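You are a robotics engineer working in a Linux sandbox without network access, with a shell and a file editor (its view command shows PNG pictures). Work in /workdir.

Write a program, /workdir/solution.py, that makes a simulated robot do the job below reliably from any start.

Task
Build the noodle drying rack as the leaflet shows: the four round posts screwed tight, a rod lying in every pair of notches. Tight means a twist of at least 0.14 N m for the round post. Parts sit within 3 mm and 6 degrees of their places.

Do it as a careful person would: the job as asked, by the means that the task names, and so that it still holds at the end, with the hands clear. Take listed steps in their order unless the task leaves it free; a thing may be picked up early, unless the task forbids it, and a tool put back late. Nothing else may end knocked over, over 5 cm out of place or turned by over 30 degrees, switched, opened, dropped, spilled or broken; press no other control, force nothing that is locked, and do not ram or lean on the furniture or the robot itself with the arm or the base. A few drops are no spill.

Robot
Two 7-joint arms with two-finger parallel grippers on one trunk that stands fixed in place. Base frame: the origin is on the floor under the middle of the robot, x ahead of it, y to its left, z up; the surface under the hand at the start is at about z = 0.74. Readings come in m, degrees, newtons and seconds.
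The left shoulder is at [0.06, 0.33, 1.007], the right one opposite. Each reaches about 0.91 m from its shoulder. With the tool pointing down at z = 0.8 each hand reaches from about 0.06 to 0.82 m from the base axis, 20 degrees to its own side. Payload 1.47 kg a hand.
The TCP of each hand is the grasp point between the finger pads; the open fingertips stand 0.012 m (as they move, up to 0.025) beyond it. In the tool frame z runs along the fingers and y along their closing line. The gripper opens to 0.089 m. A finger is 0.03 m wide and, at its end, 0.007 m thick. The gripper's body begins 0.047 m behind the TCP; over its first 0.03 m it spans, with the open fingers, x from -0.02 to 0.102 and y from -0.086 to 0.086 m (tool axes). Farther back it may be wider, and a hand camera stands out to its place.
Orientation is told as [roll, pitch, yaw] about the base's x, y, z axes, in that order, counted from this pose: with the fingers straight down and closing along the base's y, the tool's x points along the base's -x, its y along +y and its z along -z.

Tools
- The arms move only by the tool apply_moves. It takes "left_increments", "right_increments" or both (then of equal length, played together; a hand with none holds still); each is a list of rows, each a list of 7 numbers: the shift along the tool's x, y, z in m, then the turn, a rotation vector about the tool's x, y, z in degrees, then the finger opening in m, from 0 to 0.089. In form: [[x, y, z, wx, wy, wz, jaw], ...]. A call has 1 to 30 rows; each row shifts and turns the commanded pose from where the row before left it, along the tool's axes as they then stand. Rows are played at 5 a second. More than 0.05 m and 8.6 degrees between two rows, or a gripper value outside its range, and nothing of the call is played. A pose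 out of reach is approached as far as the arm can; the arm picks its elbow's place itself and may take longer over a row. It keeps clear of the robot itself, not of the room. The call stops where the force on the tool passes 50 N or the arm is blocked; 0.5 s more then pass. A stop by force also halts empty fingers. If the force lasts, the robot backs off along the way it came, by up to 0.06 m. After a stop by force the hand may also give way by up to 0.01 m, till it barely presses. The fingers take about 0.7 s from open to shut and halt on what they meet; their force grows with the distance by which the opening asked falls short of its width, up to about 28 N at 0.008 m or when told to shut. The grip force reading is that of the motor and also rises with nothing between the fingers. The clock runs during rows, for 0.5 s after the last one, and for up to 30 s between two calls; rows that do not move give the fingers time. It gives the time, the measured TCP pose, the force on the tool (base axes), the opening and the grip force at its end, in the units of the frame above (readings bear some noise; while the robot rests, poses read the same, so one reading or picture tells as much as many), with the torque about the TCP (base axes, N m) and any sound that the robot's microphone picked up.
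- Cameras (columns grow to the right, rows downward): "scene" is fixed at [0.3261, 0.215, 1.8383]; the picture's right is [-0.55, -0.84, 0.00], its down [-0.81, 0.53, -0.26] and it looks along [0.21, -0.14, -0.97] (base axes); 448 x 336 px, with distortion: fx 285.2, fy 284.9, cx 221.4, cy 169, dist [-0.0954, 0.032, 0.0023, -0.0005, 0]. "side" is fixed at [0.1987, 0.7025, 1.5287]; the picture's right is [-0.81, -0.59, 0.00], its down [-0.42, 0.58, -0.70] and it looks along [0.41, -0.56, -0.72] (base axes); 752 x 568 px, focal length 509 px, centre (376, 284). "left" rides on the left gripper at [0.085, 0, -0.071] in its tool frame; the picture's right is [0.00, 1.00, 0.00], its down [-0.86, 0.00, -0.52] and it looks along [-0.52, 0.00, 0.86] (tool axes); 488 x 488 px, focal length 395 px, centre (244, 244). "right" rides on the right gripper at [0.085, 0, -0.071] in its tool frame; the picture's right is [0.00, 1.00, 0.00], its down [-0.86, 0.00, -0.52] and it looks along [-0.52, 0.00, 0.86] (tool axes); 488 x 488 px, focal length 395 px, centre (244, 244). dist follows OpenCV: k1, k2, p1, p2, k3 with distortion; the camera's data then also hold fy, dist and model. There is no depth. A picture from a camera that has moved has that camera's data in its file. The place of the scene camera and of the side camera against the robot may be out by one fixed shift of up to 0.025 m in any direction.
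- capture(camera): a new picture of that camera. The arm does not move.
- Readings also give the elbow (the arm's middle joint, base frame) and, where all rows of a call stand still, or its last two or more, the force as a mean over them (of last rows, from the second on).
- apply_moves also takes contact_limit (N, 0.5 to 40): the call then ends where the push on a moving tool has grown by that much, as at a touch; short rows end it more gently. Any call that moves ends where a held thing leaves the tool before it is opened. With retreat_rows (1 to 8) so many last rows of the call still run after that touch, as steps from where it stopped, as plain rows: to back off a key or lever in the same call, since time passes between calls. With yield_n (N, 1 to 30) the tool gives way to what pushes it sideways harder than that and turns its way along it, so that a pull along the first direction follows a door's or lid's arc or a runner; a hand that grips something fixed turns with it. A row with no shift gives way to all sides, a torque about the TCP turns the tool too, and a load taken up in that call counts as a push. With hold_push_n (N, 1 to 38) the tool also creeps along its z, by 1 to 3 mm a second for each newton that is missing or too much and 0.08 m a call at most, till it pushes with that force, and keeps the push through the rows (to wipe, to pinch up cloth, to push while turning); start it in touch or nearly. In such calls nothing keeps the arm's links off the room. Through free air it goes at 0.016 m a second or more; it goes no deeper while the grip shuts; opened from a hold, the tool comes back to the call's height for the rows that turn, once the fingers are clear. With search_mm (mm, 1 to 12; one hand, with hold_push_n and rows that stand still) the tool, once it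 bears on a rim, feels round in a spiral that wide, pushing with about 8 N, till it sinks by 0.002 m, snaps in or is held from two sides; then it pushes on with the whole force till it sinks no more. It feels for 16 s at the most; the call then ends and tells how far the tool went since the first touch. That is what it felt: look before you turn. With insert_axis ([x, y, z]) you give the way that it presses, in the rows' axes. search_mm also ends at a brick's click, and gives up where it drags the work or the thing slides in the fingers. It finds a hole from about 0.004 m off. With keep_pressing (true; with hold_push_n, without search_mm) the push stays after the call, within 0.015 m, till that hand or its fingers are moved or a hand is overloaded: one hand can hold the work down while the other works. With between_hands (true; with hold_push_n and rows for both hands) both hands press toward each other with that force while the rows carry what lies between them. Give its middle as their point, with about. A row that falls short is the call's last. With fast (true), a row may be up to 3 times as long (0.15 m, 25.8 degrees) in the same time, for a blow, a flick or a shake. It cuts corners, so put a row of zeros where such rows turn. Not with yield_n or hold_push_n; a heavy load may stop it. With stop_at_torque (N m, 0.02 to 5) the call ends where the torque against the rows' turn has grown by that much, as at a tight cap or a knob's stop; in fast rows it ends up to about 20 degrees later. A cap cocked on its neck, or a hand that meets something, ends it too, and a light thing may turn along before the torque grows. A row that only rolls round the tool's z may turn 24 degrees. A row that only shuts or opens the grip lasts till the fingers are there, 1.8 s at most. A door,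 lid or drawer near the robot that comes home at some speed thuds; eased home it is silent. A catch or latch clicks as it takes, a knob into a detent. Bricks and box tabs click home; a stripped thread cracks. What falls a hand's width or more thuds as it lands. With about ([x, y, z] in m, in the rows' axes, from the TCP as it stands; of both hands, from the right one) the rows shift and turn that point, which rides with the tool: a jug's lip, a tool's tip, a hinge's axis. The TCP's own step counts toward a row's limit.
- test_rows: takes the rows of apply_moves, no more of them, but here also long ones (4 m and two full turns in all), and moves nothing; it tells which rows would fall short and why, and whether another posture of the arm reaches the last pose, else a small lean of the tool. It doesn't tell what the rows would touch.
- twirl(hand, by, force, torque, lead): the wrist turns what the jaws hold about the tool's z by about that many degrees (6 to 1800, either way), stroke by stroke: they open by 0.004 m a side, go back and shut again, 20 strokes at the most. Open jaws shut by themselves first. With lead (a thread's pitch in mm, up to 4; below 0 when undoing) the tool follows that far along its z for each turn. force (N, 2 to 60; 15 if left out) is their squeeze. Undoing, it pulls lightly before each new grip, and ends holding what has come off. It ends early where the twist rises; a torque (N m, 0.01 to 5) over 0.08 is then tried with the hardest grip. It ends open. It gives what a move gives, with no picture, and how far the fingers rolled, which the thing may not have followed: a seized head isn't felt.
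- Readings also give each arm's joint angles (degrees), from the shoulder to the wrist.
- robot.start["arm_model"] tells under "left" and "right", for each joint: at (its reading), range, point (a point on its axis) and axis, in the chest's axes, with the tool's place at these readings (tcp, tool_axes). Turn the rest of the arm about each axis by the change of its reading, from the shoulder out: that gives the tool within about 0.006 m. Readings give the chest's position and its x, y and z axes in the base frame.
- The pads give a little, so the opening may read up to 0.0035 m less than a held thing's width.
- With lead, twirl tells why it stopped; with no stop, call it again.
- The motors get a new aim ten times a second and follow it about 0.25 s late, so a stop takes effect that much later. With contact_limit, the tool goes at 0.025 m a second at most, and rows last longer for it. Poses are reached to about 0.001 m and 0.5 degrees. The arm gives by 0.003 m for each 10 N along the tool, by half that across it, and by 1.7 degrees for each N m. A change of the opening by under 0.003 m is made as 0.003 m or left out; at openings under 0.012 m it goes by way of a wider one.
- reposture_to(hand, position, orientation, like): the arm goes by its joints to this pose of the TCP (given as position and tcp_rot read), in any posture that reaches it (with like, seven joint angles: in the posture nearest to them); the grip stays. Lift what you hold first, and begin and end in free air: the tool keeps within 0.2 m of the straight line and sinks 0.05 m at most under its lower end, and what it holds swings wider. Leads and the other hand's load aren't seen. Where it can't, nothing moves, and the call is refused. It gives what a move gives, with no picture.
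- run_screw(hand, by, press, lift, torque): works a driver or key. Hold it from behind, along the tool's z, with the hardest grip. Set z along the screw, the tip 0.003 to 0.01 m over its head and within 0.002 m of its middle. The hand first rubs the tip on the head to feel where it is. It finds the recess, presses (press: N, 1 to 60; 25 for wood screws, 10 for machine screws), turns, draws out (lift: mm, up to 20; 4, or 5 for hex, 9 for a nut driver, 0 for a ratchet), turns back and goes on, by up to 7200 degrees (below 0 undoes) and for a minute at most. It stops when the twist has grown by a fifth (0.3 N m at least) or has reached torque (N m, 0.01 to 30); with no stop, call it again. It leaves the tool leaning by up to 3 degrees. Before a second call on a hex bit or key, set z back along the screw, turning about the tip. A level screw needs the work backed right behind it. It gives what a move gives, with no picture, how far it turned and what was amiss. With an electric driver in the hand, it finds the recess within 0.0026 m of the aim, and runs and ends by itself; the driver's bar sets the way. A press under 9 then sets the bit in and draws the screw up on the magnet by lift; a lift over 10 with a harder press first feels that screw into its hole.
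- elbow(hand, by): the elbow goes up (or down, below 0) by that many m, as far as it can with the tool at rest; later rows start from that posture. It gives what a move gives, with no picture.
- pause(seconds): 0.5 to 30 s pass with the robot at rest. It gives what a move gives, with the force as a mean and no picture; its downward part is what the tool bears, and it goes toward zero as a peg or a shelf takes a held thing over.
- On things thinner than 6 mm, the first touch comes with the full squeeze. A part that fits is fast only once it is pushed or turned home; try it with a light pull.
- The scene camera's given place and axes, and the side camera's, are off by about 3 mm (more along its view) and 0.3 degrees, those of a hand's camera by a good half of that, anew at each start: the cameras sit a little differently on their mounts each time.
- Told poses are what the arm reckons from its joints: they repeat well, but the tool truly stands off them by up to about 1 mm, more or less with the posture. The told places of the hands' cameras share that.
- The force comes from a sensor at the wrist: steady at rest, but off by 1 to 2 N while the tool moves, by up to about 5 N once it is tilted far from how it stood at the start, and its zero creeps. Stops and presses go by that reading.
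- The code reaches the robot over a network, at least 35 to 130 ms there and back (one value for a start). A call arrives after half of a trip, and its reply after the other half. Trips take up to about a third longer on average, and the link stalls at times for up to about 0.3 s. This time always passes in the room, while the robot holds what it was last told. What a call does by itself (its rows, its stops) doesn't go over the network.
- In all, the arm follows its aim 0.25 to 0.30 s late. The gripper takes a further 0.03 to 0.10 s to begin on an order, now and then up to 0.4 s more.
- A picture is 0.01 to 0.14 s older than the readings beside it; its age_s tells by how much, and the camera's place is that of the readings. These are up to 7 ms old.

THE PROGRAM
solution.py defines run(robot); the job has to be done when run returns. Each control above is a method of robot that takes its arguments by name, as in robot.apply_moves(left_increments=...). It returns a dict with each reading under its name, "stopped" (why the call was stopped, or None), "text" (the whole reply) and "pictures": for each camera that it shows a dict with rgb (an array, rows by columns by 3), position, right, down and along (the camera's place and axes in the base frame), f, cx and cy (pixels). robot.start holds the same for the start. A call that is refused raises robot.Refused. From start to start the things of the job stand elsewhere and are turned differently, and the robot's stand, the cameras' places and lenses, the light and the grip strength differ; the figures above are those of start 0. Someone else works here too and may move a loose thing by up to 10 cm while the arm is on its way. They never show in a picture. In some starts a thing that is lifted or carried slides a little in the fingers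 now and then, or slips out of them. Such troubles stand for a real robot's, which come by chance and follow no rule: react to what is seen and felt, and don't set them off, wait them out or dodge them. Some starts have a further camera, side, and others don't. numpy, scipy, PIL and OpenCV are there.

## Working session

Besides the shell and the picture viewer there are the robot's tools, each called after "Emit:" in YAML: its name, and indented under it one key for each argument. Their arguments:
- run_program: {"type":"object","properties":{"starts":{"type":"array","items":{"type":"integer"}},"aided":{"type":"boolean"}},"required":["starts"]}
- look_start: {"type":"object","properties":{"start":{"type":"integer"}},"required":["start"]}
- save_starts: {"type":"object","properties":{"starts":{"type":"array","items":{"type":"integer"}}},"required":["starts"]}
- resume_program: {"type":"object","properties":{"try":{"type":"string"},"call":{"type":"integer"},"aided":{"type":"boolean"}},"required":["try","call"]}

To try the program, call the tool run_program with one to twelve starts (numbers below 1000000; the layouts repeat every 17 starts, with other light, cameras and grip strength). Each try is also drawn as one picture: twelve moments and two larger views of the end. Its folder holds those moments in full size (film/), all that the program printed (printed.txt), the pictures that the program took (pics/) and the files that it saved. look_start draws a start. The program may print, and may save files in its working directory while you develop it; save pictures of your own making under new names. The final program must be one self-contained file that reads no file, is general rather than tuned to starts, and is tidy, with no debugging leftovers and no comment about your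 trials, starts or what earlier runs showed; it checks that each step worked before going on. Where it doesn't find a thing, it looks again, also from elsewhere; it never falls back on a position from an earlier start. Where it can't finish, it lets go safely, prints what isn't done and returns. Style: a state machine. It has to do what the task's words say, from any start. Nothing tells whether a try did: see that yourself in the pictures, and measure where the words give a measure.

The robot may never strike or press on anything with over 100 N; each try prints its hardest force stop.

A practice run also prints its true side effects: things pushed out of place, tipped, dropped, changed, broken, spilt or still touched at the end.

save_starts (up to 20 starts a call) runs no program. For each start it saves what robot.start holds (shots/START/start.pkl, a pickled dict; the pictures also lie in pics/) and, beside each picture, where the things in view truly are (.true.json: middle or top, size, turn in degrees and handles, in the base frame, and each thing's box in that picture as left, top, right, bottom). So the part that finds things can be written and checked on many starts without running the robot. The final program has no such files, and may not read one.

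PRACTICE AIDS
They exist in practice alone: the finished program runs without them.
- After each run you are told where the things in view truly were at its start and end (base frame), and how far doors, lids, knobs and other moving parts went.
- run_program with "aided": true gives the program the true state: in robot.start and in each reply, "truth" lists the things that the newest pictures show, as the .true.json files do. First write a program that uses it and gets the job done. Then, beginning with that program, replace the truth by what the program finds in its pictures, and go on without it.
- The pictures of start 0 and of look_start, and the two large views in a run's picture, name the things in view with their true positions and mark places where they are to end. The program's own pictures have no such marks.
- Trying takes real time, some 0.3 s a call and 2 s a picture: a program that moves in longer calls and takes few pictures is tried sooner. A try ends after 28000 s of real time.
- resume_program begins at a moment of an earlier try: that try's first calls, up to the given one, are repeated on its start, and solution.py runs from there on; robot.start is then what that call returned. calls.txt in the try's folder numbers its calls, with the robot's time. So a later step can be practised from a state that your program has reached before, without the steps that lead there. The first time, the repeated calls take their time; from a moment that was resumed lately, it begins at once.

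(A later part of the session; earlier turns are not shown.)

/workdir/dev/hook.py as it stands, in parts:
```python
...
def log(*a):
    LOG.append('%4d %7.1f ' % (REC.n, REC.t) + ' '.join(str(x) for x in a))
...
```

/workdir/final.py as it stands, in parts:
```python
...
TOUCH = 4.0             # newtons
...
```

Emit:
run_program:
  starts: [102,103,107,111]

```text
start 102: the program ran to its end; ended at 2366 s after 1130 calls; force stops 0; side effects: none; picture: runs/017_start102/film.png
truly, at the start (base frame, m): noodle rack base middle [0.558, 0.048, 0.753], turned -99.0 degrees; square post middle [0.643, -0.19, 0.817], turned -90.0 degrees; square post middle [0.643, -0.25, 0.817], turned -90.0 degrees; square post middle [0.643, -0.31, 0.817], turned -90.0 degrees; square post middle [0.643, -0.37, 0.817], turned -90.0 degrees; notched rail middle [0.448, -0.19, 0.76], turned -90.0 degrees; notched rail middle [0.448, -0.25, 0.76], turned -90.0 degrees; notched rail middle [0.448, -0.31, 0.76], turned -90.0 degrees; notched rail middle [0.448, -0.37, 0.76], turned -90.0 degrees; drying rod middle [0.505, 0.472, 0.762], turned 0.0 degrees; drying rod middle [0.505, 0.44, 0.762], turned 0.0 degrees; drying rod middle [0.505, 0.408, 0.762], turned 0.0 degrees; drying rod middle [0.505, 0.376, 0.762], turned 0.0 degrees; drying rod middle [0.505, 0.344, 0.762], turned 0.0 degrees; drying rod middle [0.505, 0.312, 0.762], turned 0.0 degrees; drying rod middle [0.505, 0.28, 0.762], turned 0.0 degrees
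truly, at the end (base frame, m): noodle rack base middle [0.445, 0.047, 0.753], turned -85.0 degrees; square post middle [0.541, -0.07, 0.82], turned -88.0 degrees; square post middle [0.518, 0.179, 0.82], turned -88.0 degrees; square post middle [0.349, 0.163, 0.82], turned 3.0 degrees; square post middle [0.372, -0.086, 0.821], turned -87.0 degrees; notched rail middle [0.435, 0.17, 0.873], turned -85.0 degrees; notched rail middle [0.457, -0.079, 0.873], turned -85.0 degrees; notched rail middle [0.435, 0.17, 0.984], turned -85.0 degrees; notched rail middle [0.457, -0.079, 0.984], turned -85.0 degrees; drying rod middle [0.395, 0.042, 0.994], turned -85.0 degrees; drying rod middle [0.428, 0.045, 0.994], turned -85.0 degrees; drying rod middle [0.462, 0.049, 0.994], turned -85.0 degrees; drying rod middle [0.496, 0.052, 0.994], turned -85.0 degrees; drying rod middle [0.395, 0.044, 0.883], turned -85.0 degrees; drying rod middle [0.429, 0.046, 0.883], turned -85.0 degrees; drying rod middle [0.496, 0.05, 0.883], turned -85.0 degrees
342 a rail is not where it was seen
832 step 5, round post at [-0.125, -0.085, 0.111] on the base: it does not get tight
841 step 4, rod at [0.0, -0.017, 0.117] on the base: out of place
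878 step 4, rod at [0.0, -0.051, 0.117] on the base: out of place
898 step 4, rod at [0.0, -0.051, 0.117] on the base: it does not go in
923 step 4, rod at [0.0, 0.051, 0.117] on the base: out of place
923 step 4, rod at [0.0, 0.017, 0.117] on the base: out of place
1995 step 4, rod at [0.0, -0.017, 0.117] on the base: not seen there
1995 step 4, rod at [0.0, -0.051, 0.117] on the base: not seen there
2050 step 4, rod at [0.0, -0.017, 0.117] on the base: not seen there
2050 step 4, rod at [0.0, -0.051, 0.117] on the base: not seen there
2104 step 4, rod at [0.0, 0.017, 0.117] on the base: out of place
2104 step 4, rod at [0.0, -0.017, 0.117] on the base: not seen there
2104 step 4, rod at [0.0, -0.051, 0.117] on the base: not seen there
2146 step 4, rod at [0.0, 0.017, 0.117] on the base: no way to get a part there
2215 step 4, rod at [0.0, -0.017, 0.117] on the base: not seen there
2215 step 4, rod at [0.0, -0.051, 0.117] on the base: not seen there
2215 step 4, rod at [0.0, 0.017, 0.117] on the base: no way to get a part there
2285 step 4, rod at [0.0, -0.017, 0.117] on the base: not seen there
2285 step 4, rod at [0.0, -0.051, 0.117] on the base: not seen there
2285 step 4, rod at [0.0, 0.017, 0.117] on the base: no way to get a part there
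2357 step 4, rod at [0.0, -0.017, 0.117] on the base: not seen there
2357 step 4, rod at [0.0, -0.051, 0.117] on the base: not seen there
2366 not done: step 4, rod at [0.0, 0.017, 0.117] on the base
sim 2366s real 1932s cpu 252s calls 1130 surveys 8 halts 0 shifts 1 twists [0.18, 0.2, 0.16, 0.17]

start 103: the program ran to its end; ended at 2202 s after 1217 calls; force stops 0; side effects: none; picture: runs/017_start103/film.png
truly, at the start (base frame, m): noodle rack base middle [0.656, -0.035, 0.753], turned 164.0 degrees; square post middle [0.793, -0.29, 0.817], turned -90.0 degrees; square post middle [0.793, -0.35, 0.817], turned -90.0 degrees; square post middle [0.793, -0.41, 0.817], turned -90.0 degrees; square post middle [0.793, -0.47, 0.817], turned -90.0 degrees; notched rail middle [0.598, -0.29, 0.76], turned -90.0 degrees; notched rail middle [0.584, -0.374, 0.76], turned 79.0 degrees; notched rail middle [0.563, -0.541, 0.751], turned 85.0 degrees; notched rail middle [0.598, -0.47, 0.76], turned -90.0 degrees; drying rod middle [0.663, 0.375, 0.762], turned 0.0 degrees; drying rod middle [0.663, 0.343, 0.762], turned 0.0 degrees; drying rod middle [0.663, 0.311, 0.762], turned 0.0 degrees; drying rod middle [0.663, 0.279, 0.762], turned 0.0 degrees; drying rod middle [0.663, 0.247, 0.762], turned 0.0 degrees; drying rod middle [0.663, 0.215, 0.762], turned 0.0 degrees; drying rod middle [0.663, 0.183, 0.762], turned 0.0 degrees
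truly, at the end (base frame, m): noodle rack base middle [0.62, -0.027, 0.753], turned 170.0 degrees; square post middle [0.759, 0.034, 0.82], turned -104.0 degrees; square post middle [0.728, -0.133, 0.82], turned -103.0 degrees; square post middle [0.513, 0.078, 0.82], turned -14.0 degrees; square post middle [0.482, -0.089, 0.82], turned -104.0 degrees; notched rail middle [0.498, -0.004, 0.873], turned -10.0 degrees; notched rail middle [0.743, -0.051, 0.873], turned 170.0 degrees; notched rail middle [0.499, -0.004, 0.984], turned 170.0 degrees; notched rail middle [0.744, -0.05, 0.984], turned -11.0 degrees; drying rod middle [0.624, -0.01, 0.994], turned -11.0 degrees; drying rod middle [0.618, -0.044, 0.994], turned -10.0 degrees; drying rod middle [0.612, -0.078, 0.994], turned -11.0 degrees; drying rod middle [0.631, 0.023, 0.994], turned -11.0 degrees; drying rod middle [0.624, -0.011, 0.883], turned -11.0 degrees; drying rod middle [0.618, -0.044, 0.883], turned -11.0 degrees; drying rod middle [0.611, -0.077, 0.883], turned -11.0 degrees
51, 0.117] on the base: not seen there
1717 stopped while trying to look over the table and find the parts: the arm fell short
1720 stopped while trying to get clear after a move was stopped: the arm fell short
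1723 stopped while trying to get clear after a move was stopped: the arm fell short
1785 step 4, rod at [0.0, 0.051, 0.117] on the base: out of place
1785 step 4, rod at [0.0, -0.051, 0.117] on the base: not seen there
1832 stopped while trying to look over the table and find the parts: the arm fell short
1836 stopped while trying to get clear after a move was stopped: the arm fell short
1839 stopped while trying to get clear after a move was stopped: the arm fell short
1842 stopped while trying to get clear after a move was stopped: the arm fell short
1888 step 4, rod at [0.0, 0.051, 0.117] on the base: no way to get a part there
1945 stopped while trying to look over the table and find the parts: the arm fell short
1948 stopped while trying to get clear after a move was stopped: the arm fell short
1951 stopped while trying to get clear after a move was stopped: the arm fell short
1954 stopped while trying to get clear after a move was stopped: the arm fell short
2004 step 4, rod at [0.0, -0.051, 0.117] on the base: not seen there
2017 step 4, rod at [0.0, -0.051, 0.117] on the base: not seen there
2066 stopped while trying to look over the table and find the parts: the arm fell short
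2068 stopped while trying to get clear after a move was stopped: the arm fell short
2072 stopped while trying to get clear after a move was stopped: the arm fell short
2075 stopped while trying to get clear after a move was stopped: the arm fell short
2136 step 4, rod at [0.0, 0.017, 0.117] on the base: out of place
2136 step 4, rod at [0.0, -0.017, 0.117] on the base: out of place
2136 step 4, rod at [0.0, -0.051, 0.117] on the base: not seen there
2184 stopped while trying to look over the table and find the parts: the arm fell short
2188 stopped while trying to get clear after a move was stopped: the arm fell short
2191 stopped while trying to get clear after a move was stopped: the arm fell short
2194 stopped while trying to get clear after a move was stopped: the arm fell short
2202 not done: step 4, rod at [0.0, -0.051, 0.117] on the base
2202 not done: step 4, rod at [0.0, -0.017, 0.117] on the base
2202 not done: step 4, rod at [0.0, 0.017, 0.117] on the base
sim 2202s real 1592s cpu 174s calls 1217 surveys 12 halts 20 shifts 1 twists [0.22, 0.21, 0.21, 0.21]

start 107: the program ran to its end; ended at 1513 s after 762 calls; force stops 0; side effects: noodle rod3 is still touched; picture: runs/017_start107/film.png
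truly, at the start (base frame, m): noodle rack base middle [0.547, -0.049, 0.753], turned -95.0 degrees; square post middle [0.693, -0.29, 0.817], turned -90.0 degrees; square post middle [0.693, -0.35, 0.817], turned -90.0 degrees; square post middle [0.693, -0.41, 0.817], turned -90.0 degrees; square post middle [0.693, -0.47, 0.817], turned -90.0 degrees; notched rail middle [0.528, -0.252, 0.76], turned -89.0 degrees; notched rail middle [0.475, -0.351, 0.76], turned 103.0 degrees; notched rail middle [0.498, -0.41, 0.76], turned -90.0 degrees; notched rail middle [0.569, -0.544, 0.751], turned 92.0 degrees; drying rod middle [0.592, 0.411, 0.749], turned -1.0 degrees; drying rod middle [0.555, 0.34, 0.762], turned 0.0 degrees; drying rod middle [0.555, 0.308, 0.762], turned 0.0 degrees; drying rod middle [0.555, 0.276, 0.762], turned 0.0 degrees; drying rod middle [0.555, 0.244, 0.762], turned 0.0 degrees; drying rod middle [0.555, 0.212, 0.762], turned 0.0 degrees; drying rod middle [0.555, 0.18, 0.762], turned 0.0 degrees
truly, at the end (base frame, m): noodle rack base middle [0.557, -0.046, 0.753], turned -97.0 degrees; square post middle [0.657, 0.067, 0.821], turned -100.0 degrees; square post middle [0.489, 0.088, 0.821], turned -10.0 degrees; square post middle [0.625, -0.181, 0.82], turned -100.0 degrees; square post middle [0.457, -0.16, 0.821], turned -100.0 degrees; notched rail middle [0.574, 0.077, 0.873], turned -98.0 degrees; notched rail middle [0.541, -0.171, 0.873], turned 83.0 degrees; notched rail middle [0.498, -0.41, 0.76], turned -90.0 degrees; notched rail middle [0.569, -0.544, 0.751], turned 92.0 degrees; drying rod middle [0.592, 0.411, 0.749], turned -1.0 degrees; drying rod middle [0.555, 0.34, 0.762], turned 0.0 degrees; drying rod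 middle [0.555, 0.308, 0.762], turned 0.0 degrees; drying rod middle [0.551, -0.009, 1.119], turned -93.0 degrees; drying rod middle [0.507, -0.04, 0.883], turned -97.0 degrees; drying rod middle [0.541, -0.042, 0.883], turned -97.0 degrees; drying rod middle [0.609, -0.054, 0.883], turned -97.0 degrees
 stopped: the arm fell short
1453 stopped while trying to get clear after a move was stopped: the arm fell short
1456 stopped while trying to get clear after a move was stopped: the arm fell short
1458 stopped while trying to get clear after a move was stopped: the arm fell short
1461 stopped while trying to get clear after a move was stopped: the arm fell short
1464 stopped while trying to get clear after a move was stopped: the arm fell short
1467 stopped while trying to get clear after a move was stopped: the arm fell short
1469 stopped while trying to get clear after a move was stopped: the arm fell short
1472 stopped while trying to get clear after a move was stopped: the arm fell short
1475 stopped while trying to get clear after a move was stopped: the arm fell short
1478 stopped while trying to get clear after a move was stopped: the arm fell short
1480 stopped while trying to get clear after a move was stopped: the arm fell short
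1483 stopped while trying to get clear after a move was stopped: the arm fell short
1486 stopped while trying to get clear after a move was stopped: the arm fell short
1489 stopped while trying to get clear after a move was stopped: the arm fell short
1491 stopped while trying to get clear after a move was stopped: the arm fell short
1494 stopped while trying to get clear after a move was stopped: the arm fell short
1497 stopped while trying to get clear after a move was stopped: the arm fell short
1500 stopped while trying to get clear after a move was stopped: the arm fell short
1502 stopped while trying to get clear after a move was stopped: the arm fell short
1505 stopped while trying to get clear after a move was stopped: the arm fell short
1508 stopped while trying to get clear after a move was stopped: the arm fell short
1510 stopped while trying to get clear after a move was stopped: the arm fell short
1513 stopped while trying to get clear after a move was stopped: the arm fell short
1513 not done: step 4, rod at [0.0, 0.017, 0.117] on the base
1513 not done: step 6, rail at [-0.125, 0.0, 0.206] on the base
1513 not done: step 6, rail at [0.125, 0.0, 0.206] on the base
1513 not done: step 7, rod at [0.0, -0.051, 0.228] on the base
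1513 not done: step 7, rod at [0.0, -0.017, 0.228] on the base
1513 not done: step 7, rod at [0.0, 0.017, 0.228] on the base
1513 not done: step 7, rod at [0.0, 0.051, 0.228] on the base
sim 1513s real 1337s cpu 245s calls 762 surveys 3 halts 25 shifts 0 twists [0.22, 0.21, 0.23, 0.17]

start 111: the program ran to its end; ended at 2486 s after 1326 calls; force stops 0; side effects: none; picture: runs/017_start111/film.png
truly, at the start (base frame, m): noodle rack base middle [0.658, -0.021, 0.753], turned -1.0 degrees; square post middle [0.793, -0.24, 0.817], turned -90.0 degrees; square post middle [0.793, -0.3, 0.817], turned -90.0 degrees; square post middle [0.793, -0.36, 0.817], turned -90.0 degrees; square post middle [0.793, -0.42, 0.817], turned -90.0 degrees; notched rail middle [0.598, -0.24, 0.76], turned -90.0 degrees; notched rail middle [0.598, -0.3, 0.76], turned -90.0 degrees; notched rail middle [0.575, -0.346, 0.76], turned -88.0 degrees; notched rail middle [0.565, -0.466, 0.76], turned -71.0 degrees; drying rod middle [0.655, 0.422, 0.762], turned 0.0 degrees; drying rod middle [0.655, 0.39, 0.762], turned 0.0 degrees; drying rod middle [0.655, 0.358, 0.762], turned 0.0 degrees; drying rod middle [0.655, 0.326, 0.762], turned 0.0 degrees; drying rod middle [0.655, 0.294, 0.762], turned 0.0 degrees; drying rod middle [0.655, 0.262, 0.762], turned 0.0 degrees; drying rod middle [0.655, 0.23, 0.762], turned 0.0 degrees
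truly, at the end (base frame, m): noodle rack base middle [0.623, -0.019, 0.753], turned -10.0 degrees; square post middle [0.762, 0.042, 0.82], turned -104.0 degrees; square post middle [0.731, -0.125, 0.82], turned -103.0 degrees; square post middle [0.507, 0.084, 0.835], turned -10.0 degrees; square post middle [0.487, -0.084, 0.822], turned -101.0 degrees; notched rail middle [0.746, -0.042, 0.873], turned -10.0 degrees; notched rail middle [0.498, -0.004, 0.881], turned -6.0 degrees; notched rail middle [0.747, -0.041, 0.984], turned -10.0 degrees; notched rail middle [0.502, -0.015, 0.991], turned -7.0 degrees; drying rod middle [0.655, 0.422, 0.762], turned 0.0 degrees; drying rod middle [0.655, 0.39, 0.762], turned 0.0 degrees; drying rod middle [0.612, 0.006, 1.007], turned 2.0 degrees; drying rod middle [0.629, 0.022, 1.0], turned -6.0 degrees; drying rod middle [0.624, -0.007, 0.887], turned -9.0 degrees; drying rod middle [0.62, -0.041, 0.886], turned -9.0 degrees; drying rod middle [0.616, -0.075, 0.885], turned -9.0 degrees
 clear after a move was stopped: the arm fell short
2138 not found: {'rail': 1, 'rod': 1, 'square post': 1}
2138 step 2, square post at [-0.125, -0.085, 0.0] on the base: no way to get a part there
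2213 stopped while trying to look over the table and find the parts: the arm fell short
2216 stopped while trying to get clear after a move was stopped: the arm fell short
2219 stopped while trying to get clear after a move was stopped: the arm fell short
2222 stopped while trying to get clear after a move was stopped: the arm fell short
2269 not found: {'rail': 1, 'rod': 3, 'square post': 1}
2269 step 2, square post at [-0.125, -0.085, 0.0] on the base: no way to get a part there
2342 stopped while trying to look over the table and find the parts: the arm fell short
2345 stopped while trying to get clear after a move was stopped: the arm fell short
2348 stopped while trying to get clear after a move was stopped: the arm fell short
2352 stopped while trying to get clear after a move was stopped: the arm fell short
2397 step 3, rail at [0.125, 0.0, 0.095] on the base: not seen there
2397 not found: {'rail': 2, 'rod': 2}
2397 step 2, square post at [-0.125, -0.085, 0.0] on the base: no way to get a part there
2468 stopped while trying to look over the table and find the parts: the arm fell short
2471 stopped while trying to get clear after a move was stopped: the arm fell short
2474 stopped while trying to get clear after a move was stopped: the arm fell short
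2478 stopped while trying to get clear after a move was stopped: the arm fell short
2486 not done: step 2, square post at [-0.125, -0.085, 0.0] on the base
2486 not done: step 3, rail at [-0.125, 0.0, 0.095] on the base
2486 not done: step 3, rail at [0.125, 0.0, 0.095] on the base
2486 not done: step 4, rod at [0.0, -0.051, 0.117] on the base
2486 not done: step 4, rod at [0.0, -0.017, 0.117] on the base
2486 not done: step 4, rod at [0.0, 0.017, 0.117] on the base
2486 not done: step 4, rod at [0.0, 0.051, 0.117] on the base
2486 not done: step 5, round post at [-0.125, -0.085, 0.111] on the base
2486 not done: step 6, rail at [-0.125, 0.0, 0.206] on the base
2486 not done: step 7, rod at [0.0, -0.051, 0.228] on the base
2486 not done: step 7, rod at [0.0, -0.017, 0.228] on the base
2486 not done: step 7, rod at [0.0, 0.017, 0.228] on the base
2486 not done: step 7, rod at [0.0, 0.051, 0.228] on the base
sim 2486s real 2624s cpu 1049s calls 1326 surveys 13 halts 23 shifts 1 twists [0.21, 0.24, 0.23, 0.24]
```

```bash
cd /workdir && cat > dev/lg <<'EOF'
#!/bin/bash
# lg folder from_call to_call [width]
awk -v a=$2 -v b=$3 '$1+0>=a && $1+0<=b' runs/$1/log.txt | grep -v "    capture" | sed -e 's/ on the base//' -e 's/stopped in row \([0-9]*\) (.* hand): the force on.*/TOUCH \1/' -e 's/stopped in row \([0-9]*\) (.* hand): the torque.*/TORQUE \1/' -e "s/{'contact_limit': \([0-9.]*\)}/cl\1/" -e "s/{'stop_at_torque': \([0-9.]*\)}/st/" -e "s/, 'insert_axis[^}]*}/}/" -e 's/, / /g' -e 's/   */ /g' | cut -c1-${4:-170}
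EOF
chmod +x dev/lg; for s in 102 103 107 111; do echo == $s; grep PRINT runs/017_start$s/log.txt | grep -v "get clear after" | sed -e 's/ on the base//' -e 's/PRINT//' | cut -c1-150 | head -14; done
```

```text
== 102
 162   341.9  a rail is not where it was seen
 378   832.4  step 5, round post at [-0.125, -0.085, 0.111]: it does not get tight
 386   841.1  step 4, rod at [0.0, -0.017, 0.117]: out of place
 413   877.8  step 4, rod at [0.0, -0.051, 0.117]: out of place
 427   898.4  step 4, rod at [0.0, -0.051, 0.117]: it does not go in
 444   923.2  step 4, rod at [0.0, 0.051, 0.117]: out of place
 444   923.2  step 4, rod at [0.0, 0.017, 0.117]: out of place
 915  1994.8  step 4, rod at [0.0, -0.017, 0.117]: not seen there
 915  1994.8  step 4, rod at [0.0, -0.051, 0.117]: not seen there
 956  2050.5  step 4, rod at [0.0, -0.017, 0.117]: not seen there
 956  2050.5  step 4, rod at [0.0, -0.051, 0.117]: not seen there
 997  2103.5  step 4, rod at [0.0, 0.017, 0.117]: out of place
 997  2103.5  step 4, rod at [0.0, -0.017, 0.117]: not seen there
 997  2103.5  step 4, rod at [0.0, -0.051, 0.117]: not seen there
== 103
 732  1507.3  stopped while trying to bring it over its place and look at both: stopped in row 5 (left hand): the held thing left the tool; the comman
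 733  1508.3  a rod slipped out of the fingers
 797  1613.6  step 4, rod at [0.0, -0.051, 0.117]: not seen there
 838  1671.3  step 4, rod at [0.0, -0.051, 0.117]: not seen there
 871  1717.1  stopped while trying to look over the table and find the parts: the arm fell short
 921  1784.7  step 4, rod at [0.0, 0.051, 0.117]: out of place
 921  1784.7  step 4, rod at [0.0, -0.051, 0.117]: not seen there
 954  1832.5  stopped while trying to look over the table and find the parts: the arm fell short
 999  1888.1  step 4, rod at [0.0, 0.051, 0.117]: no way to get a part there
1032  1944.7  stopped while trying to look over the table and find the parts: the arm fell short
1077  2003.8  step 4, rod at [0.0, -0.051, 0.117]: not seen there
1085  2016.7  step 4, rod at [0.0, -0.051, 0.117]: not seen there
1118  2065.6  stopped while trying to look over the table and find the parts: the arm fell short
1171  2135.8  step 4, rod at [0.0, 0.017, 0.117]: out of place
== 107
 549  1178.5  step 4, rod at [0.0, 0.051, 0.117]: out of place
 549  1178.5  step 4, rod at [0.0, 0.017, 0.117]: out of place
 549  1178.5  step 4, rod at [0.0, -0.051, 0.117]: out of place
 562  1196.3  the rack is not where it was
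 584  1232.2  a rod is not where it was seen
 617  1269.7  not found: {'rod': 2}
 687  1444.0  step 4, rod at [0.0, 0.017, 0.117]: it does not go in
 690  1447.3  stopped while trying to lay it on a bare spot instead: row 1 steps farther than a row can; nothing moved
 762  1513.3  not done: step 4, rod at [0.0, 0.017, 0.117]
 762  1513.3  not done: step 6, rail at [-0.125, 0.0, 0.206]
 762  1513.3  not done: step 6, rail at [0.125, 0.0, 0.206]
 762  1513.3  not done: step 7, rod at [0.0, -0.051, 0.228]
 762  1513.3  not done: step 7, rod at [0.0, -0.017, 0.228]
 762  1513.3  not done: step 7, rod at [0.0, 0.017, 0.228]
== 111
 470   939.9  step 4, rod at [0.0, 0.051, 0.117]: out of place
 470   939.9  step 4, rod at [0.0, 0.017, 0.117]: out of place
 518  1012.8  step 4, rod at [0.0, -0.017, 0.117]: out of place
 680  1383.7  step 4, rod at [0.0, -0.017, 0.117]: out of place
 707  1421.2  step 4, rod at [0.0, -0.017, 0.117]: out of place
 723  1462.8  step 4, rod at [0.0, -0.017, 0.117]: it does not go in
 741  1486.9  step 4, rod at [0.0, -0.017, 0.117]: out of place
 774  1540.4  a rail is not where it was seen
 817  1614.4  stopped while trying to bring it over its place and look at both: stopped in row 5 (right hand): the held thing left the tool; the comma
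 818  1615.6  a rail slipped out of the fingers
 927  1823.4  stopped while trying to bring it over its place and look at both: stopped in row 15 (left hand): the held thing left the tool; the comma
 928  1824.4  a rod slipped out of the fingers
 968  1879.0  step 7, rod at [0.0, 0.051, 0.228]: out of place
 968  1879.0  step 4, rod at [0.0, 0.051, 0.117]: out of place
```

```bash
cd /workdir; ls; cat build.sh; wc -l src/*.py; cat src/a_head.py src/b_parts.py
```

```text
__pycache__
build.sh
dev
final.py
mont.py
pics
runs
shots
solution.py
src
start0
summ.py
summ.txt
v
#!/bin/bash
cd /workdir
cat src/a_head.py src/b_parts.py src/c_vision.py src/c2_search.py src/d_arm.py src/e_scene.py src/f_plan.py src/g_states.py > final.py
if [ "$1" = final ]; then cp final.py solution.py; else cat final.py dev/hook.py "$@" > solution.py; fi
python3 -m py_compile solution.py && (python3 -m pyflakes final.py 2>/dev/null; wc -l final.py)
   98 src/a_head.py
  206 src/b_parts.py
  140 src/c2_search.py
  184 src/c_vision.py
  150 src/d_arm.py
  277 src/e_scene.py
  240 src/f_plan.py
  454 src/g_states.py
 1749 total
"""Builds the noodle drying rack with two arms and their hand cameras.

The job is a state machine (see Builder).  Parts are found and measured by fitting
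edge models to the pictures; each one is picked, carried, set in place by feel and
then checked by eye.  Lengths are in metres, angles in degrees, poses are 4 x 4 matrices.
"""
import enum
import functools
import itertools
from collections import namedtuple

import cv2
import numpy as np
from scipy.spatial.transform import Rotation


# ---------------------------------------------------------------- geometry

X, Y, Z = np.eye(3)
FINGERS_DOWN = np.diag([-1.0, 1.0, -1.0])


def turn(axis, degrees=1.0):
    """Rotation matrix about `axis`, by its length times `degrees`."""
    return cv2.Rodrigues(np.radians(np.asarray(axis, float) * degrees))[0]


def pose(position=(0, 0, 0), rotation=None):
    result = np.eye(4)
    result[:3, 3] = position
    if rotation is not None:
        result[:3, :3] = rotation
    return result


def inverse(a):
    return pose(-a[:3, :3].T @ a[:3, 3], a[:3, :3].T)


def shifted(a, by):
    result = a.copy()
    result[..., :3, 3] += by
    return result


def turned(a, centre, axis, degrees):
    """Pose `a` turned about a line through `centre`."""
    return pose(centre, turn(axis, degrees)) @ shifted(a, -np.asarray(centre))


def carried(a, points):
    """Points given in frame `a`, expressed in that frame's parent."""
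    return np.asarray(points, float) @ a[:3, :3].T + a[:3, 3]


def rotation_vector(rotation):
    return Rotation.from_matrix(rotation).as_rotvec(degrees=True)


def length(v):
    return np.linalg.norm(v, axis=-1)


def unit(v):
    return v / np.maximum(length(v), 1e-12)[..., None]


def wrapped(angle, period=360.0):
    return (angle + period / 2) % period - period / 2


def heading(v):
    return np.degrees(np.arctan2(v[..., 1], v[..., 0]))


def toward(angle):
    return np.array([np.cos(np.radians(angle)), np.sin(np.radians(angle)), 0.0])


def angle_between(a, b):
    return np.degrees(np.arccos(np.clip(unit(a) @ unit(b), -1.0, 1.0)))


def hand_rotation(yaw, lean=(0.0, 0.0)):
    """Tool axes for fingers turned by `yaw` and leaning by the horizontal vector `lean`."""
    return turn([lean[1], -lean[0], 0.0]) @ turn(Z, yaw) @ FINGERS_DOWN


def yaw_of(tool):
    """The yaw that `hand_rotation` takes, for one tool pose or a stack of them."""
    across, fingers = tool[..., :3, 0], tool[..., :3, 2]
    return heading(-across - (fingers - Z) * across[..., 2:] / (1.0001 - fingers[..., 2:]))


def lean_of(tool):
    """The lean that `hand_rotation` takes, for one tool pose or a stack of them."""
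    return unit(tool[..., :2, 2]) * angle_between(tool[..., :3, 2], -Z)[..., None]


# ---------------------------------------------------------------- the parts

TABLE, TRAY, BASE_TOP = 0.740, 0.748, 0.766
BASE_HALF = np.array([0.150, 0.110])
HOLES = [(x, y) for x in (-0.125, 0.125) for y in (-0.085, 0.085)]
NOTCHES = (-0.051, -0.017, 0.017, 0.051)
POST, RAIL_BODY, ROD_RADIUS = 0.095, 0.016, 0.006
TENON, STUD, PIN = 0.014, 0.028, 0.024
POST_HALF = 0.01087     # as a post with its eased edges shows in a picture


class Shape:
    """A body made of convex solids, with points along its edges and a chain of balls for clearance."""

    def __init__(self, name):
        self.name = name
        self.solids, self.flanks = [], []
        self.edges, self.balls = np.zeros((0, 4, 3)), np.zeros((0, 4))

    def edge(self, a, b, face, other_face, spacing=0.004):
        count = max(1, round(length(b - a) / spacing))
        samples = [[a + (b - a) * (k + 0.5) / count, unit(b - a), face, other_face] for k in range(count)]
        self.edges = np.concatenate([self.edges, samples])

    def prism(self, profile, half_width, middle=0.0, glued=False):
        """A convex (x, z) polygon drawn out along y; if glued, its first side lies on another solid."""
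        corners = np.array([[x, middle, z] for x, z in profile])
        normals = unit(np.cross(np.roll(corners, -1, 0) - corners, Y))
        normals *= np.sign(np.sum(normals * (corners - corners.mean(0)), 1))[:, None]
        for k, (a, b) in enumerate(zip(corners, np.roll(corners, -1, 0))):
            self.edge(a - half_width * Y, a + half_width * Y, normals[k], normals[k - 1])
            for side in (-1, 1) if k or not glued else ():
                self.edge(a + side * half_width * Y, b + side * half_width * Y, normals[k], side * Y)
        offsets = np.append(np.sum(normals * corners, 1), [half_width + middle, half_width - middle])
        self.solids.append((np.vstack([normals, Y, -Y]), offsets))
        return self

    def box(self, x, y, z):
        profile = [(x[0], z[0]), (x[1], z[0]), (x[1], z[1]), (x[0], z[1])]
        return self.prism(profile, abs(y[1] - y[0]) / 2, (y[0] + y[1]) / 2)

    def ring(self, centre, axis, radius, sides, slopes=(90.0, 90.0)):
        """A round edge between two faces whose normals rise toward `axis` by these angles."""
        across = turn(axis, 180.0 / sides) @ np.roll(axis, 1)
        for k in range(sides):
            out = turn(axis, 360.0 * (k + 0.5) / sides) @ across
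            along = np.cross(axis, out) * radius * np.tan(np.pi / sides)
            middle = np.asarray(centre) + radius * out
            faces = [toward(slope)[0] * out + toward(slope)[1] * axis for slope in slopes]
            self.edge(middle - along, middle + along, *faces, spacing=0.003)
        return self

    def lathe(self, *profile):
        """A convex solid turned about z, from (radius, height) points in rising order."""
        profile = np.array(profile)
        slopes = [-90.0, *(heading(np.diff(profile, axis=0)) - 90.0), 90.0]
        normals, offsets = [-Z, Z], [-profile[0, 1], profile[-1, 1]]
        for (radius, height), below, above in zip(profile, slopes, slopes[1:]):
            self.ring(height * Z, Z, radius, 16 if radius > 0.005 else 6, (below, above))
        for low, high, slope in zip(profile, profile[1:], slopes[1:]):
            out, up, _ = toward(slope)
            normals += [out * toward(angle) + up * Z for angle in range(0, 360, 30)]
            offsets += [0.965 * low[0] * out + low[1] * up] * 12
            count = max(1, round(length(high - low) / 0.004))
            self.flanks += [(*(low + (high - low) * (k + 0.5) / count), out, up) for k in range(count)]
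        self.solids.append((np.array(normals), np.array(offsets)))
        return self

    def chain(self, radius, low, high, x=0.0, y=0.0):
        heights = np.linspace(low, high, 1 + int(np.ceil((high - low) / 0.008)))
        self.balls = np.vstack([self.balls, [[x, y, z, radius] for z in heights]])
        return self

    def outline(self, eye):
        """Points and directions of the edges that face an eye at `eye`."""
        sight = unit(eye - self.edges[:, 0])
        facing = np.einsum("nk,nfk->nf", sight, self.edges[:, 2:]).max(1) > 0.03
        points, directions = [self.edges[facing, 0]], [self.edges[facing, 1]]
        radius, height, out, up = np.reshape(self.flanks, (-1, 4, 1)).transpose(1, 0, 2)
        cosine = (radius * out + (height - eye[2]) * up) / (out * length(eye[:2]) + 1e-9)
        grazed = np.abs(cosine[:, 0]) < 1.0
        for side in (-1, 1):
            ahead = toward(heading(eye))
            rim = cosine * ahead + side * np.sqrt(np.maximum(1 - cosine ** 2, 0.0)) * np.cross(Z, ahead)
            points.append((radius * rim + height * Z)[grazed])
            directions.append((out * Z - up * rim)[grazed])
        return np.concatenate(points), np.concatenate(directions)

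    def hides(self, eye, points, margin):
        """Which points lie behind the body, grown by `margin`, as seen from `eye`."""
        hidden = np.zeros(len(points), bool)
        for normals, offsets in self.solids:
            rate = (points - eye) @ normals.T
            crossing = (offsets + margin - normals @ eye) / np.where(rate == 0, 1e-12, rate)
            enters = np.where(rate < 0, crossing, 0.0).max(1)
            leaves = np.where(rate >= 0, crossing, 1.0).min(1)
            hidden |= enters < np.minimum(leaves, 1.0)
        return hidden


def base_shape():
    """Origin in the middle of the top face, x along the long side."""
    shape = Shape("base").box((-BASE_HALF[0], BASE_HALF[0]), (-BASE_HALF[1], BASE_HALF[1]), (TABLE - BASE_TOP, 0.0))
    for x, y in HOLES:
        shape.ring((x, y, 0.0), Z, 0.00735, 4)
    for x, y in itertools.product((-0.1, 0.0, 0.1), (-0.06, 0.0, 0.06)):
        shape.chain(0.013, -0.013, -0.013, x, y)
    return shape


def square_post_shape():
    """Origin in the middle of the shoulder, z toward the stud."""
    shape = Shape("square post").box((-POST_HALF, POST_HALF), (-POST_HALF, POST_HALF), (0.0, POST))
    shape.box((-0.007, 0.007), (-0.007, 0.007), (-TENON, 0.0)).lathe((0.003, POST), (0.003, POST + STUD - 0.001))
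    return shape.chain(0.007, -0.007, 0.0).chain(0.012, 0.011, POST - 0.011).chain(0.003, POST, POST + STUD - 0.003)


def round_post_shape():
    """Origin in the middle of the threaded end, z toward the pin."""
    shape = Shape("round post").lathe((POST_HALF, 0.001), (POST_HALF, POST - 0.001))
    shape.lathe((0.003, POST), (0.003, POST + PIN - 0.001))
    return shape.chain(0.011, 0.010, POST - 0.010).chain(0.003, POST, POST + PIN - 0.003)


def rail_shape():
    """Origin in the middle of the underside, x toward the teeth, z along the rail."""
    shape = Shape("rail").box((0.0, RAIL_BODY), (-0.011, 0.011), (-0.102, 0.102))
    tooth = [(0.016, 0.007), (0.016, 0.012), (0.025, 0.012), (0.025, 0.009), (0.023, 0.007)]
    for notch, side in itertools.product(NOTCHES, (-1, 1)):
        shape.prism([(x, notch + side * z) for x, z in tooth], 0.011, glued=True)
    for z in (-0.085, 0.085):
        shape.ring((RAIL_BODY, 0, z), X, 0.0041, 10).ring((0, 0, z), -X, 0.0041, 10)
    for y in (-0.003, 0.003):
        shape.chain(0.008, -0.094, 0.094, 0.008, y).chain(0.008, -0.056, 0.056, 0.017, y)
    return shape


def rod_shape():
    """Origin in the middle, z along the rod."""
    head = [(ROD_RADIUS, 0.1418), (0.0085, 0.144), (0.0085, 0.1515), (0.005, 0.155)]
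    shape = Shape("rod").lathe((ROD_RADIUS, -0.1418), (ROD_RADIUS, 0.1418)).chain(ROD_RADIUS, -0.140, 0.140)
    shape.lathe(*head).lathe(*[(radius, -height) for radius, height in reversed(head)])
    return shape.chain(0.0085, -0.148, -0.148).chain(0.0085, 0.148, 0.148)


BASE, SQUARE_POST, ROUND_POST, RAIL, ROD = (
    base_shape(), square_post_shape(), round_post_shape(), rail_shape(), rod_shape())


class Part:
    """A thing of some shape and where it is believed to be."""

    def __init__(self, shape, where):
        self.shape, self.pose = shape, where

    @property
    def middle(self):
        return carried(self.pose, self.shape.balls[:, :3].mean(0))

    def balls(self):
        return np.column_stack([carried(self.pose, self.shape.balls[:, :3]), self.shape.balls[:, 3]])


def finger_tip(opening):
    """How far the fingertips stand beyond the tool point."""
    return np.interp(opening, (0.03, 0.05, 0.07, 0.089), (0.025, 0.023, 0.019, 0.012))


@functools.lru_cache(maxsize=64)
def hand_boxes(opening):
    """The hand as boxes (x, y and z ranges) in the tool frame: fingers first, then links, palm, camera, wrist."""
    inner, tip = opening / 2, finger_tip(opening)
    knuckle = np.interp(opening, (0.0, 0.089), (0.054, 0.086))
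    finger = [((-0.015, 0.015), (inner, inner + 0.007), (tip - 0.010, tip)),
              ((-0.015, 0.015), (inner, inner + 0.012), (tip - 0.040, tip - 0.010)),
              ((-0.015, 0.015), (inner + 0.002, inner + 0.020), (-0.047, tip - 0.040)),
              ((-0.010, 0.010), (inner + 0.012, (inner + 0.020 + knuckle) / 2), (-0.060, tip - 0.050)),
              ((-0.008, 0.008), (inner + 0.012, knuckle), (-0.080, tip - 0.060))]
    boxes = [(x, sorted(side * np.array(y)), z) for x, y, z in finger for side in (-1, 1)]
    return np.array(boxes + [((-0.028, 0.028), (-0.053, 0.053), (-0.080, -0.046)),
                             ((-0.056, 0.040), (-0.053, 0.053), (-0.180, -0.077)),
                             ((0.040, 0.104), (-0.018, 0.018), (-0.120, -0.056)),
                             ((-0.065, 0.065), (-0.065, 0.065), (-0.300, -0.180))])


@functools.lru_cache(maxsize=64)
def hand_corners(opening):
    return np.array([corner for box in hand_boxes(opening) for corner in itertools.product(*box)])


def hand_gap(boxes, tool, balls):
    """The smallest gap between some of the hand's boxes and any of the balls."""
    balls = balls[length(balls[:, :3] - carried(tool, (0, 0, -0.1))) < 0.25]
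    local = carried(inverse(tool), balls[:, :3])[:, None]
    gaps = length(np.maximum(np.maximum(boxes[..., 0] - local, local - boxes[..., 1]), 0.0)) - balls[:, 3:]
    return gaps.min(initial=1.0)


def fingers(tool, opening):
    """The fingers as a part, for what they hide from the camera."""
    shape = Shape("fingers")
    for box in hand_boxes(opening)[:10]:
        shape.solids.append((np.vstack([np.eye(3), -np.eye(3)]), np.concatenate([box[:, 1], -box[:, 0]])))
    return Part(shape, tool)
```

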